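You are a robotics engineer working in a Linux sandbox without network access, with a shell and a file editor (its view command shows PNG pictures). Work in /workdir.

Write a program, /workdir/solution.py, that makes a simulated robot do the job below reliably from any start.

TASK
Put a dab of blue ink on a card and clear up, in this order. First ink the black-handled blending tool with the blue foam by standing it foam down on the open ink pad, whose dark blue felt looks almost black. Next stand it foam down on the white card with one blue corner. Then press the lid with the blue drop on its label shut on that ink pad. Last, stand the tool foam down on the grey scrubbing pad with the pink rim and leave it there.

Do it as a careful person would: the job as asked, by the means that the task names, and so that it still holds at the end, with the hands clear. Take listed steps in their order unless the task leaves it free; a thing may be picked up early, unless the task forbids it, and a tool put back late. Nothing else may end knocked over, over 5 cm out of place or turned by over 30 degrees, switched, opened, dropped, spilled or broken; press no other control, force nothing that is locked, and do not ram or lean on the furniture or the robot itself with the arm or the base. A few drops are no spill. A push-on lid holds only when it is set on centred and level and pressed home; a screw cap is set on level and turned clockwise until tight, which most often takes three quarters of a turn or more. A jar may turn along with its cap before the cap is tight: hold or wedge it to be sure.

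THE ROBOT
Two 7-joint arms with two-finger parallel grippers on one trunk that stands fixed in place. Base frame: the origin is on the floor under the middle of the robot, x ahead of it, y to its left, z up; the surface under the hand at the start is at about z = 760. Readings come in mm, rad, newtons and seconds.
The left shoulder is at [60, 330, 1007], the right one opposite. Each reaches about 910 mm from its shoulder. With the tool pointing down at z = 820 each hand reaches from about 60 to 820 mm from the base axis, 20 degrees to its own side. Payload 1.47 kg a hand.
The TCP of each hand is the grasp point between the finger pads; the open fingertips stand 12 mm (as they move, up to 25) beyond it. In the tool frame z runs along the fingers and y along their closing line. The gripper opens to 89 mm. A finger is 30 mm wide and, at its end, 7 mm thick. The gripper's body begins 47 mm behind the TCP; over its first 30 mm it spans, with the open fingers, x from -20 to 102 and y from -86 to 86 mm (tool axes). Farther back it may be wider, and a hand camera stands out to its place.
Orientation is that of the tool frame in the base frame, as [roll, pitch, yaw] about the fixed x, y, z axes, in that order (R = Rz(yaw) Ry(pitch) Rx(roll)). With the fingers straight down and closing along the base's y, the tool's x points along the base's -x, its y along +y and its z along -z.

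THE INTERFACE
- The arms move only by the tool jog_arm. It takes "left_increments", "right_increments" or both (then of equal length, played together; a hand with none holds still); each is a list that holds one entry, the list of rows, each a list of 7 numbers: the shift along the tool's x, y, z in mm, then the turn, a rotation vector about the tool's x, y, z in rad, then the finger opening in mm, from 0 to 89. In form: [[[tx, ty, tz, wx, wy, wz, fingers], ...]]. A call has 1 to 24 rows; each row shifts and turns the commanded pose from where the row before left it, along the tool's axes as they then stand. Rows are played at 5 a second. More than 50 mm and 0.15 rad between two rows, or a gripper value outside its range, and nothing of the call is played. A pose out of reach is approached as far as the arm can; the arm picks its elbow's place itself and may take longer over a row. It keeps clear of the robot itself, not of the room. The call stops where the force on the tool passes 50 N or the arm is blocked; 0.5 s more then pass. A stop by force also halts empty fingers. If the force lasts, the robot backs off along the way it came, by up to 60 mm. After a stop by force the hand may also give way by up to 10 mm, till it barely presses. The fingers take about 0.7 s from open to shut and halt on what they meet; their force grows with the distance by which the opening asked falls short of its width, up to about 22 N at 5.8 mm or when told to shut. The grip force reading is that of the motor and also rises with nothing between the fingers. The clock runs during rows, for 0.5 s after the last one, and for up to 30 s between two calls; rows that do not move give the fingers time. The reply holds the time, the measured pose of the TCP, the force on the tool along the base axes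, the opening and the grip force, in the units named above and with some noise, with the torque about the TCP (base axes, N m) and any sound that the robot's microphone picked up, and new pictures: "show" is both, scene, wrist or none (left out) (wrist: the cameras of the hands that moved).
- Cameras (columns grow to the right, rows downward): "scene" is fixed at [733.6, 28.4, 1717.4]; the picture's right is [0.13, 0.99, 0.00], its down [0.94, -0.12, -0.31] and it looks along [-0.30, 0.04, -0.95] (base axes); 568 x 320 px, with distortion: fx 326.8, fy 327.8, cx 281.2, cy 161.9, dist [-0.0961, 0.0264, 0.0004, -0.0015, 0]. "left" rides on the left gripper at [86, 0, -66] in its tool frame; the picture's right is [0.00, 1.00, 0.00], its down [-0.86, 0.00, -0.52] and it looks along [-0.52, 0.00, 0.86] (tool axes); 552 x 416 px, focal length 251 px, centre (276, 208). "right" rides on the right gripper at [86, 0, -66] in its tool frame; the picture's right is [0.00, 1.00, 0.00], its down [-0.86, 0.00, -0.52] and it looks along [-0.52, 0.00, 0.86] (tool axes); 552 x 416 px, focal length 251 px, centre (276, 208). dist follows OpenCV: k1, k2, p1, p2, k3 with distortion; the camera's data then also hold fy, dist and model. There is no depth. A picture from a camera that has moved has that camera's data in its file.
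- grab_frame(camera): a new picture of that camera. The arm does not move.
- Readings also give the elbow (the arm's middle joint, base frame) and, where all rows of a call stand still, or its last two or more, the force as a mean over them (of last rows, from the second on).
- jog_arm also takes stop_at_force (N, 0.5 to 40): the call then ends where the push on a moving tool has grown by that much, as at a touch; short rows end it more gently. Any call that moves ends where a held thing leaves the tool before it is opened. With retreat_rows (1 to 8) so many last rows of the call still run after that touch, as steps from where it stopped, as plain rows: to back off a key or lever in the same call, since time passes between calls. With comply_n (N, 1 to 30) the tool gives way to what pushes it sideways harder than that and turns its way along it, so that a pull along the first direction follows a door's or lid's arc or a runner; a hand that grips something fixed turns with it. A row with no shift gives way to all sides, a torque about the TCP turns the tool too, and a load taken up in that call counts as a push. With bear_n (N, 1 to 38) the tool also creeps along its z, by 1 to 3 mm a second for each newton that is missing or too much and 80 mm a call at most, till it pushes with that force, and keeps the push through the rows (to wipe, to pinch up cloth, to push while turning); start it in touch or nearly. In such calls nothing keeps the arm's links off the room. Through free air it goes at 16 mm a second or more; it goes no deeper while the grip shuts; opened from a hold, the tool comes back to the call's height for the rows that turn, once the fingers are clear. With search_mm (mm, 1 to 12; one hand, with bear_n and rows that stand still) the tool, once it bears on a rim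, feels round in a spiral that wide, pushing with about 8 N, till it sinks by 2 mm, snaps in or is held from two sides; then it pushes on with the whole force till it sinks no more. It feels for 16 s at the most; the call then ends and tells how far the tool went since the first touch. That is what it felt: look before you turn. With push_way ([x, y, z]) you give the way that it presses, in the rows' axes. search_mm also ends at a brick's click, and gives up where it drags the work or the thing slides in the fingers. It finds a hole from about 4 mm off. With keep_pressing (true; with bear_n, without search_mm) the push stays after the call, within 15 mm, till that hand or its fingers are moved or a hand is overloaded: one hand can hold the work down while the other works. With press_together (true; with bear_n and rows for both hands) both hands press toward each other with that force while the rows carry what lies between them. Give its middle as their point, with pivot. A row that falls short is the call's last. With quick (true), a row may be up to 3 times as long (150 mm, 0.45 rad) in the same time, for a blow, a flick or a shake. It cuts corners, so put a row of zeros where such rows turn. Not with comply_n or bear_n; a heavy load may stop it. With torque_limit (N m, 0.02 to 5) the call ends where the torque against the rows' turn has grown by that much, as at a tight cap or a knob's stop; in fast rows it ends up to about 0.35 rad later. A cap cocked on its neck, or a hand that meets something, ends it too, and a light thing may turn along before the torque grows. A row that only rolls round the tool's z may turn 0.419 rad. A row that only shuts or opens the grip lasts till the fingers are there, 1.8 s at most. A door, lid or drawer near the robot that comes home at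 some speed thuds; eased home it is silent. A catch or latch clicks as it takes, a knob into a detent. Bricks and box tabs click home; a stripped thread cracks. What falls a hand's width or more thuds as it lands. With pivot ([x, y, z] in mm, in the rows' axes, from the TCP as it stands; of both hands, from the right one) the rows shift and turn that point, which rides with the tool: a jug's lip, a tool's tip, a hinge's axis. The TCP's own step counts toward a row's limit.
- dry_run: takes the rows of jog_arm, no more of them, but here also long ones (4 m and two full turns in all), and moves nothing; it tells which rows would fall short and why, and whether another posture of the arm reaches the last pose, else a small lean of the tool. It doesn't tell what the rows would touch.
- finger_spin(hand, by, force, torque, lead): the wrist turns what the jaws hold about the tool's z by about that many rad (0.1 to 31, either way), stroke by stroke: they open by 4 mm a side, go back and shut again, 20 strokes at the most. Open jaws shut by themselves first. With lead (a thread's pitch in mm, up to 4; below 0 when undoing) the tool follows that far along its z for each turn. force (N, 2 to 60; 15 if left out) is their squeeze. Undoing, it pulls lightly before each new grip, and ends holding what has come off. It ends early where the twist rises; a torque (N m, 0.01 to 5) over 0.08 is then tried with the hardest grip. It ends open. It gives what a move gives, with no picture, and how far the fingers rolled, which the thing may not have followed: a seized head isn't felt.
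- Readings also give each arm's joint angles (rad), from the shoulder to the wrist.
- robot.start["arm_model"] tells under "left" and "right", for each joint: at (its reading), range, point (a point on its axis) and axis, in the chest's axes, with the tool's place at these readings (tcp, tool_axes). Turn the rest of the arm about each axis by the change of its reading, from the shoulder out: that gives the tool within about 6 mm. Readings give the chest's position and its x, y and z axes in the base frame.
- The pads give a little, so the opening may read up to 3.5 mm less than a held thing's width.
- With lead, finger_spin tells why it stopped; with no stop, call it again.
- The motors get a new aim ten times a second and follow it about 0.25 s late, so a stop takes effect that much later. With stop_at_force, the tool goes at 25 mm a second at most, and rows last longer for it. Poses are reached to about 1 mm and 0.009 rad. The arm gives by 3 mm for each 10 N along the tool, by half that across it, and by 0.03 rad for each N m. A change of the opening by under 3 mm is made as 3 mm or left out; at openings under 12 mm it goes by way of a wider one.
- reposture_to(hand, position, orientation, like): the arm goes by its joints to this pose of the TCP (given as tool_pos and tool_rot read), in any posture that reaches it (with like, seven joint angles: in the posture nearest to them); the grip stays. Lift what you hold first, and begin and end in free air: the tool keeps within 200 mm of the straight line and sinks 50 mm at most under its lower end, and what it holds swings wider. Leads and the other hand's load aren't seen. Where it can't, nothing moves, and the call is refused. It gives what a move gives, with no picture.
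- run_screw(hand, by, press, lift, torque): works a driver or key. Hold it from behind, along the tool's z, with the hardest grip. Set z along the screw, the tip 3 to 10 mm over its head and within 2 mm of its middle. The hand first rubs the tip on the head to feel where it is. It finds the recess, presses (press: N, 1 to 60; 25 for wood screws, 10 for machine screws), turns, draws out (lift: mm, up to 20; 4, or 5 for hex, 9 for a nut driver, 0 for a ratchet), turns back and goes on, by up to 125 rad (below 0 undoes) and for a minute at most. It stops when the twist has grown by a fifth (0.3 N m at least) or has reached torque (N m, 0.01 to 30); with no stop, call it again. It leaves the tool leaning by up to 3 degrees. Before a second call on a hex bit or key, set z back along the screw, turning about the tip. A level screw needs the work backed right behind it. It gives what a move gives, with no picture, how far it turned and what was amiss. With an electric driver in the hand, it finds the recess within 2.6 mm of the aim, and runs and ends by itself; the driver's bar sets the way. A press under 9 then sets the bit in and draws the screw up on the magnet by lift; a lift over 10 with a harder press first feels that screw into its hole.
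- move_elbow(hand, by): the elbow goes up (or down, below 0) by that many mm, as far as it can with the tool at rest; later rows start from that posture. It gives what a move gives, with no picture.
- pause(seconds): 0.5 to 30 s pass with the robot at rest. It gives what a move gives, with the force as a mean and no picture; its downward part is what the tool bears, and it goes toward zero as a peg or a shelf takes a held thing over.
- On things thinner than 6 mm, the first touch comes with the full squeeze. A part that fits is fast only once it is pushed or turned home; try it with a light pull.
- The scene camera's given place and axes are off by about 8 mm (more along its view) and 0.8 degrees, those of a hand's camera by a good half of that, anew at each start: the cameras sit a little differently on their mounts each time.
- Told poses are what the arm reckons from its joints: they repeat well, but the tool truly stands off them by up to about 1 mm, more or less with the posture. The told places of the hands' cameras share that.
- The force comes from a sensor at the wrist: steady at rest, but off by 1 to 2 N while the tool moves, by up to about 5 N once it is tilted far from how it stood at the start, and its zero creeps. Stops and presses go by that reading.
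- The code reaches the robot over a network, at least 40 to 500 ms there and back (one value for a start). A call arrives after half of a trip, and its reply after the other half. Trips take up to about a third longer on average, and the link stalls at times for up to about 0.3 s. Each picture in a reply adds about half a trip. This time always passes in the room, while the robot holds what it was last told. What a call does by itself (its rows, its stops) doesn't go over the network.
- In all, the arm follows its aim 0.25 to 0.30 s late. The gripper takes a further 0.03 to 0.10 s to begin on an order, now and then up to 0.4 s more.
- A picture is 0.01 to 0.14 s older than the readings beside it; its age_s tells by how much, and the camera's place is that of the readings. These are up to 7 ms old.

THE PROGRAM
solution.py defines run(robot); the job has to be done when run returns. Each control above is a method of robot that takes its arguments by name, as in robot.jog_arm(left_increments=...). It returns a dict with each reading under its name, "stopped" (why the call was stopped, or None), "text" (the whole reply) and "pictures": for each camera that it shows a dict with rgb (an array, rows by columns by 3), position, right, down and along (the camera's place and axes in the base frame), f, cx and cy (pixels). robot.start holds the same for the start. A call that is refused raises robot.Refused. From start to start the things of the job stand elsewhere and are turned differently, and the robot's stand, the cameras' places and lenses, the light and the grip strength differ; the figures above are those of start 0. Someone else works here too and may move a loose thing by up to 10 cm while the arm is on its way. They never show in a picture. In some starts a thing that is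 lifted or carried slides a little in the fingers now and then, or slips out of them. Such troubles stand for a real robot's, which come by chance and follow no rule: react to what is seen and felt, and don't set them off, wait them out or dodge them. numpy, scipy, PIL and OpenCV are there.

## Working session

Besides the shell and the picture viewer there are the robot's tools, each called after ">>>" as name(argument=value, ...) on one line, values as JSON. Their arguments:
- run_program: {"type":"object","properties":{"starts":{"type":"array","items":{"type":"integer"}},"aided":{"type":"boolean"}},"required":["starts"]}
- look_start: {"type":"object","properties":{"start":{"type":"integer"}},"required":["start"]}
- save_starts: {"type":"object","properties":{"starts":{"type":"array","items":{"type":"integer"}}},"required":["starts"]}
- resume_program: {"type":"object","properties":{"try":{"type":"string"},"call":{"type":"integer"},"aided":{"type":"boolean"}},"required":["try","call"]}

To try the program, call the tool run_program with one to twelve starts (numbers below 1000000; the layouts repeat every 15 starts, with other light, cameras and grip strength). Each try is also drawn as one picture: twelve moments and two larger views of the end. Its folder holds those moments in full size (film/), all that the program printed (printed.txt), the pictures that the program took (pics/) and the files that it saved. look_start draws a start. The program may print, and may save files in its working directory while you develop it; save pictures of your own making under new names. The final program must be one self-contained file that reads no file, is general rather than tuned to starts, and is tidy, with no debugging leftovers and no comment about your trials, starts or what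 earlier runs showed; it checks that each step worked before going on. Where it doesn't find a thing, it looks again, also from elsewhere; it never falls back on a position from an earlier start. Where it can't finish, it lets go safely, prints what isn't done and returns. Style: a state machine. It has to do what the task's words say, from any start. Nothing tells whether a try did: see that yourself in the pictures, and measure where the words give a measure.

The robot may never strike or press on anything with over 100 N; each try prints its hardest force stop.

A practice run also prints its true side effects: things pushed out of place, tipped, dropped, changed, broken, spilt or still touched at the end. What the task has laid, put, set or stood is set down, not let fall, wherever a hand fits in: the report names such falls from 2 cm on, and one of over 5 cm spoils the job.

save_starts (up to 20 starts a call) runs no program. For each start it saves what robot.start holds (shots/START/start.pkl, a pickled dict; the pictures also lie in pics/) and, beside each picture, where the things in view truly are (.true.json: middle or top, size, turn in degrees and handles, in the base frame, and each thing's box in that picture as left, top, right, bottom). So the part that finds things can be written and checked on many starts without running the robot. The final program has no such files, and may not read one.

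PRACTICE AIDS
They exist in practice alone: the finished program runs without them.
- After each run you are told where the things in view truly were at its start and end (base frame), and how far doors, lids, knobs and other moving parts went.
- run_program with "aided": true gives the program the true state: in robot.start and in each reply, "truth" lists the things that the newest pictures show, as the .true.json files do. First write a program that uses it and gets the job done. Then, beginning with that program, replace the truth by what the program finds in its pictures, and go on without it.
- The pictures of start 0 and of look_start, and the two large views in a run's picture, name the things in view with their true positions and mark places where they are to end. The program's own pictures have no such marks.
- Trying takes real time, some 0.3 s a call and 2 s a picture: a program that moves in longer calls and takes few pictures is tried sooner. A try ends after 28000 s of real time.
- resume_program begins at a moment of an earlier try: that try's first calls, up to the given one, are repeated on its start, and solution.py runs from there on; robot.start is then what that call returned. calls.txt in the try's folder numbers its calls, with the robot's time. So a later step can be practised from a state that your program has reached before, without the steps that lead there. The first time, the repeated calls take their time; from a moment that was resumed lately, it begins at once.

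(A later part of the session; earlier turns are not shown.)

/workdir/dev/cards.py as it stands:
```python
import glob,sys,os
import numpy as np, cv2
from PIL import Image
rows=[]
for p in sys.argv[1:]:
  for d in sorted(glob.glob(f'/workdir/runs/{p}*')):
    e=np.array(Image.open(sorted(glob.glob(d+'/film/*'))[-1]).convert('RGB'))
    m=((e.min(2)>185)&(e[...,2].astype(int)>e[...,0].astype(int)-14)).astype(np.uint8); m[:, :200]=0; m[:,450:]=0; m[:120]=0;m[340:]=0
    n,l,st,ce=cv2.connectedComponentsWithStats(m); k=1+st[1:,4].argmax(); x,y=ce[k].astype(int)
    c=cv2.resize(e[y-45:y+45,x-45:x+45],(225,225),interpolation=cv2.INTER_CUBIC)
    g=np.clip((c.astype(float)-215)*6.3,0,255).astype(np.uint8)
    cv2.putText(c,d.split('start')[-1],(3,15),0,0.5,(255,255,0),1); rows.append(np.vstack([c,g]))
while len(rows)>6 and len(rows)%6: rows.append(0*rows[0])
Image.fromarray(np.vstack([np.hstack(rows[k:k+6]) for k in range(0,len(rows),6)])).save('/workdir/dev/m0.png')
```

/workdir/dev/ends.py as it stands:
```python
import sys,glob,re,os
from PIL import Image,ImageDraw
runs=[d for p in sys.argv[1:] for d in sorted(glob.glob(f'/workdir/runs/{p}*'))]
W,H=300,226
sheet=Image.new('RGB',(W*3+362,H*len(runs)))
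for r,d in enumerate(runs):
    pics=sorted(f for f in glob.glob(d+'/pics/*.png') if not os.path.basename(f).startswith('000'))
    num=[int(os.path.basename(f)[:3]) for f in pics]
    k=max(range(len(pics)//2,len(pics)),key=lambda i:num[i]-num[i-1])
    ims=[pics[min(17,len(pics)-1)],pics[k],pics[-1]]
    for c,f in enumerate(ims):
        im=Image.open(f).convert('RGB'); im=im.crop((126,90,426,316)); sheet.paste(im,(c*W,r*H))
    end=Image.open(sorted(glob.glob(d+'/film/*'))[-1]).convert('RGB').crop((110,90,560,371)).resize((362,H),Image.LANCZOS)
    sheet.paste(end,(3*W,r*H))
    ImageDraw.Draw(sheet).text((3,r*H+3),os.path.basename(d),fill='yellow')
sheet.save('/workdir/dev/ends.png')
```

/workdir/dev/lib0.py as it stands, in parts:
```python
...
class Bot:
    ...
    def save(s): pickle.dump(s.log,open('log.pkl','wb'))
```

```bash
cd /workdir && cmp solution.py dev/solution_v6.py && echo same; python dev/ends.py 054; python dev/dab.py 054; python dev/cards.py 054; ls -la dev/ends.png dev/m0.png; ls runs/054_start675002 | head -20
```

```text
same
054_start600012 white 244 dab 90 
054_start615013 white 245 dab 94 
054_start630014 white 254 dab 65 
054_start645000 white 249 dab 82 
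054_start660001 white 240 dab 87 
054_start675002 white 239 dab 114 
054_start690003 white 243 dab 99 
054_start705004 white 245 dab 91 
054_start720005 white 255 dab 56 
054_start735007 white 250 dab 80 
054_start750008 white 249 dab 78 
054_start765010 white 253 dab 86 
-rw-r--r-- 1 agent agent 4553488 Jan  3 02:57 dev/ends.png
-rw-r--r-- 1 agent agent  560837 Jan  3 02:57 dev/m0.png
calls.txt
film
film.png
pics
printed.txt
solution.py
```

View /workdir/dev/ends.png

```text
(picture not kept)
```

View /workdir/dev/m0.png

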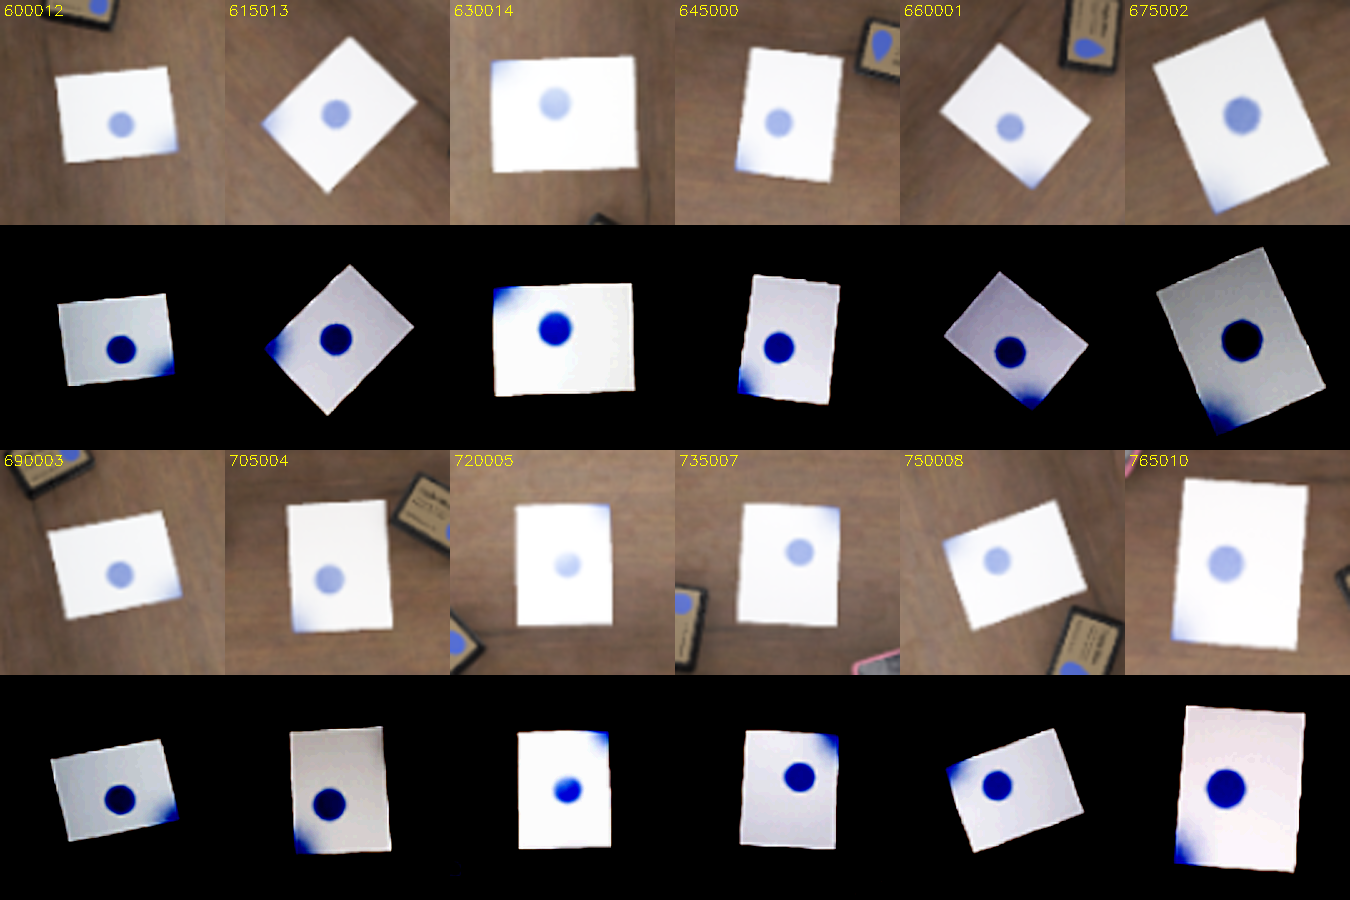

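```bash
cd /workdir && for s in 675002 750008 630014 600012; do echo == $s; ls runs/054_start$s/pics/*.png | wc -l; cat runs/054_start$s/printed.txt; done; head -5 runs/054_start675002/calls.txt; ls runs/054_start675002/pics/*.png | xargs -n1 basename | tr '\n' ' '; echo; ls runs/054_start750008/pics/*.png | xargs -n1 basename | tr '\n' ' '; echo; ls runs/054_start630014/pics/*.png | xargs -n1 basename | tr '\n' ' '; ls dev
```

```text
== 675002
46
Done: stand the tool on the ink pad
Done: stand the tool on the card
seat_lid: the lid slipped out of the fingers
The lid snapped home.
Done: press the lid shut on the ink pad
Done: leave the tool on the scrubbing pad
All done.
== 750008
48
Done: stand the tool on the ink pad
Done: stand the tool on the card
seat_lid: the lid slipped out of the fingers
The lid snapped home.
Done: press the lid shut on the ink pad
Done: leave the tool on the scrubbing pad
All done.
== 630014
46
Done: stand the tool on the ink pad
Done: stand the tool on the card
The lid snapped home.
Done: press the lid shut on the ink pad
Done: leave the tool on the scrubbing pad
All done.
== 600012
42
Done: stand the tool on the ink pad
Done: stand the tool on the card
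The lid snapped home.
Done: press the lid shut on the ink pad
Done: leave the tool on the scrubbing pad
All done.
1 3.7 s reposture_to
2 7.5 s reposture_to
3 10.1 s jog_arm
4 10.2 s grab_frame
5 12.1 s reposture_to
000_left.png 000_right.png 000_scene.png 005_left.png 009_left.png 013_left.png 015_left.png 018_left.png 021_left.png 028_right.png 032_right.png 036_right.png 038_right.png 041_right.png 044_right.png 050_right.png 052_right.png 056_right.png 059_right.png 068_right.png 088_left.png 090_left.png 092_left.png 094_left.png 102_left.png 117_left.png 119_left.png 123_left.png 126_left.png 131_left.png 142_left.png 144_left.png 148_left.png 154_right.png 160_right.png 162_right.png 174_left.png 177_left.png 191_left.png 193_left.png 196_left.png 199_left.png 201_left.png 208_left.png 217_right.png 222_right.png 
000_left.png 000_right.png 000_scene.png 005_left.png 009_left.png 013_left.png 015_left.png 018_left.png 021_left.png 028_right.png 032_right.png 036_right.png 038_right.png 041_right.png 044_right.png 050_right.png 052_right.png 056_right.png 058_right.png 068_right.png 071_right.png 089_right.png 092_right.png 095_right.png 097_right.png 106_right.png 121_right.png 123_right.png 129_left.png 132_left.png 135_left.png 146_left.png 148_left.png 151_left.png 155_left.png 157_left.png 164_left.png 166_left.png 174_left.png 177_left.png 194_left.png 196_left.png 198_left.png 201_left.png 203_left.png 210_left.png 220_right.png 224_right.png 
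000_left.png 000_right.png 000_scene.png 005_left.png 009_left.png 013_left.png 016_left.png 018_left.png 021_left.png 028_right.png 032_right.png 036_right.png 038_right.png 041_right.png 044_right.png 050_right.png 052_right.png 056_right.png 058_right.png 068_right.png 088_left.png 091_left.png 093_left.png 095_left.png 102_left.png 117_left.png 120_left.png 123_left.png 126_left.png 129_left.png 136_left.png 138_left.png 147_left.png 153_right.png 159_right.png 161_right.png 173_left.png 176_left.png 194_left.png 197_left.png 199_left.png 202_left.png 204_left.png 211_left.png 221_right.png 225_right.png a.png
allsee.py
b.png
bare_016_start4.png
bare_017_start14.png
build.sh
cal.py
card.pkl
card.py
cards.py
common.py
dab.py
data.py
ends.png
ends.py
ev.sh
hook.py
inhand.py
lib0.py
lidh.py
m0.png
m1.png
mc.py
mc_lid.py
mc_tool.py
mont.py
mont2.py
mont3.py
mot0.py
mounts.pkl
mounts2.pkl
plan.py
qs.py
raw.py
search.pkl
sheet.py
show.py
solution_v1_10of10.py
solution_v2_12of12.py
solution_v3.py
solution_v4.py
solution_v5.py
solution_v6.py
src_before_recovery
src_v2
sum.py
t_cal.py
t_floor.py
t_lid.py
v0.py
v1.py
v2.py
v3.py
v4.py
v5.py
v6.py
v7.py
v8.py
v9.py
vis1.py
w0.png
w1.png
w1.py
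w2.py
w3.py
w4.py
w5.py
w6.py
wind.py
x_drop.py
x_ink.py
x_lay.py
x_ldrop.py
x_lid.py
x_move.py
x_press.py
x_room.py
x_seat.py
x_under.py
zoom.py
```

```bash
cd /workdir && python - <<'E'
from PIL import Image, ImageDraw
rows={'675002':['142_left','144_left','148_left','154_right','160_right','162_right','174_left','191_left'],
'750008':['132_left','135_left','146_left','148_left','151_left','155_left','157_left','164_left'],
'630014':['123_left','129_left','136_left','138_left','147_left','153_right','159_right','173_left']}
W,H=345,260
im=Image.new('RGB',(4*W,6*H))
k=0
for s,ns in rows.items():
    for n in ns:
        p=Image.open(f'runs/054_start{s}/pics/{n}.png').convert('RGB').resize((W,H))
        ImageDraw.Draw(p).text((3,3),f'{s} {n}',fill='yellow')
        im.paste(p,((k%4)*W,(k//4)*H));k+=1
im.save('dev/m1.png')
E
```

```text
(no output)
```

View /workdir/dev/m1.png

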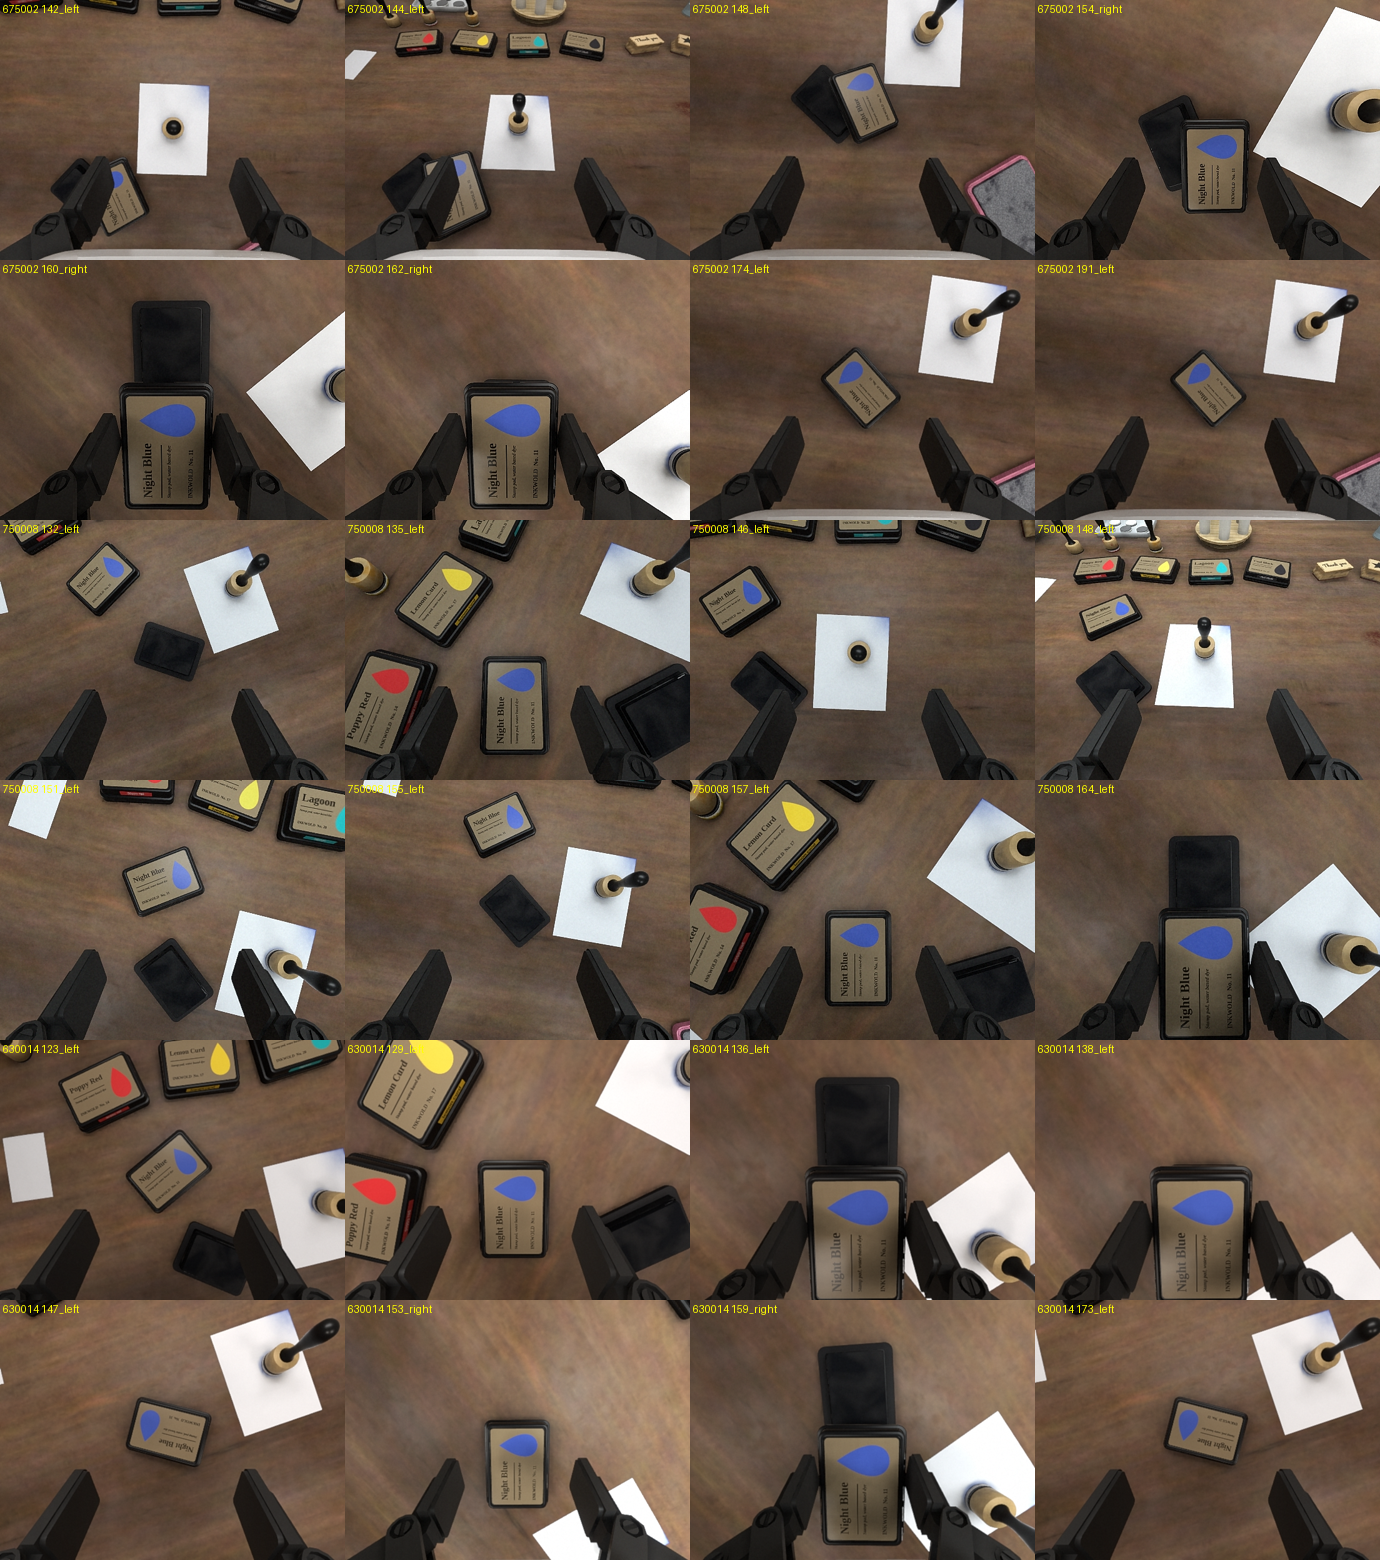

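```bash
cd /workdir && cmp solution.py runs/054_start765010/solution.py && echo "solution.py is the file that was run"; grep -n -E "^(import|from) " solution.py; grep -n -i -E "trial|earlier run|start [0-9]|runs?/|\.pkl|\.json|np\.load|imread" solution.py; sed -n '/def survey_views/,/def find(self/p' solution.py
```

```text
solution.py is the file that was run
8:import contextlib
9:import functools
10:import itertools
12:import cv2
13:import numpy as np
14:from scipy.ndimage import gaussian_filter1d
15:from scipy.optimize import least_squares, minimize
16:from scipy.spatial.transform import Rotation
    def survey_views(self, arm):
        """Overlapping views of this arm's side of the desk, and their middle."""
        self.use(arm)
        middle = np.array([620, 130 * arm.side, self.desk])
        views = []
        for ahead, inward, distance, yaw, lean in SURVEY:
            spot = middle + [ahead, -inward * arm.side, 0]
            self.travel(arm.aimed_at(spot, distance, arm.direction(middle) + arm.side * rad(yaw), rad(lean)))
            views.append(arm.look())
        return views, middle

    def look(self, thing):
        """A view in which to see the thing. A load is measured anew in it; it and the tool are left out."""
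        arm = self.arm
        view = arm.look()
        if arm.load:
            pose = find_in_hand(view, arm.load, view.hand * arm.held)
            if pose:
                arm.held = view.hand.inverse() * pose
            view.hide(arm.load.body, view.hand * arm.held)
        if TOOL in self.poses and thing is not TOOL:
            view.hide(TOOL.body, self.poses[TOOL])
        return view

    def look_at(self, thing, spot, distance, unlike=None):
        """A view of the spot, by the working hand if that reaches: from above, or else unlike a given view."""
        spot = np.r_[spot[:2], self.desk]
        side = (0, 30, -30)[self.misses % 3]      # after a miss, from another side
        options = []
        for arm, yaw, lean in itertools.product(self.arms, range(-60, 61, 30), (5, 22, 31, 40, 50, 60)):
            pose = arm.aimed_at(spot, distance, arm.direction(spot) + rad(yaw), rad(lean))
            along = (pose * arm.lens).R[:, 2]
            too_low = self.desk + LOOK_HEIGHT - pose(arm.points())[:, 2].min()
            pose = pose.shifted(along / along[2] * max(0, too_low))
            if unlike is None or along @ unlike.eye.R[:, 2] < np.cos(rad(24)):
                cost = arm.strain(pose) + abs(lean - 31) / 20 + abs(yaw - side) / 30 + 3 * (arm is not self.arm)
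                options.append((cost, arm, pose))
        cost, arm, pose = min(options, key=lambda option: option[0])
        if np.isfinite(cost):
            self.use(arm)
            self.travel(pose)
        return self.look(thing)

    def find(self, thing, distance=250):
```

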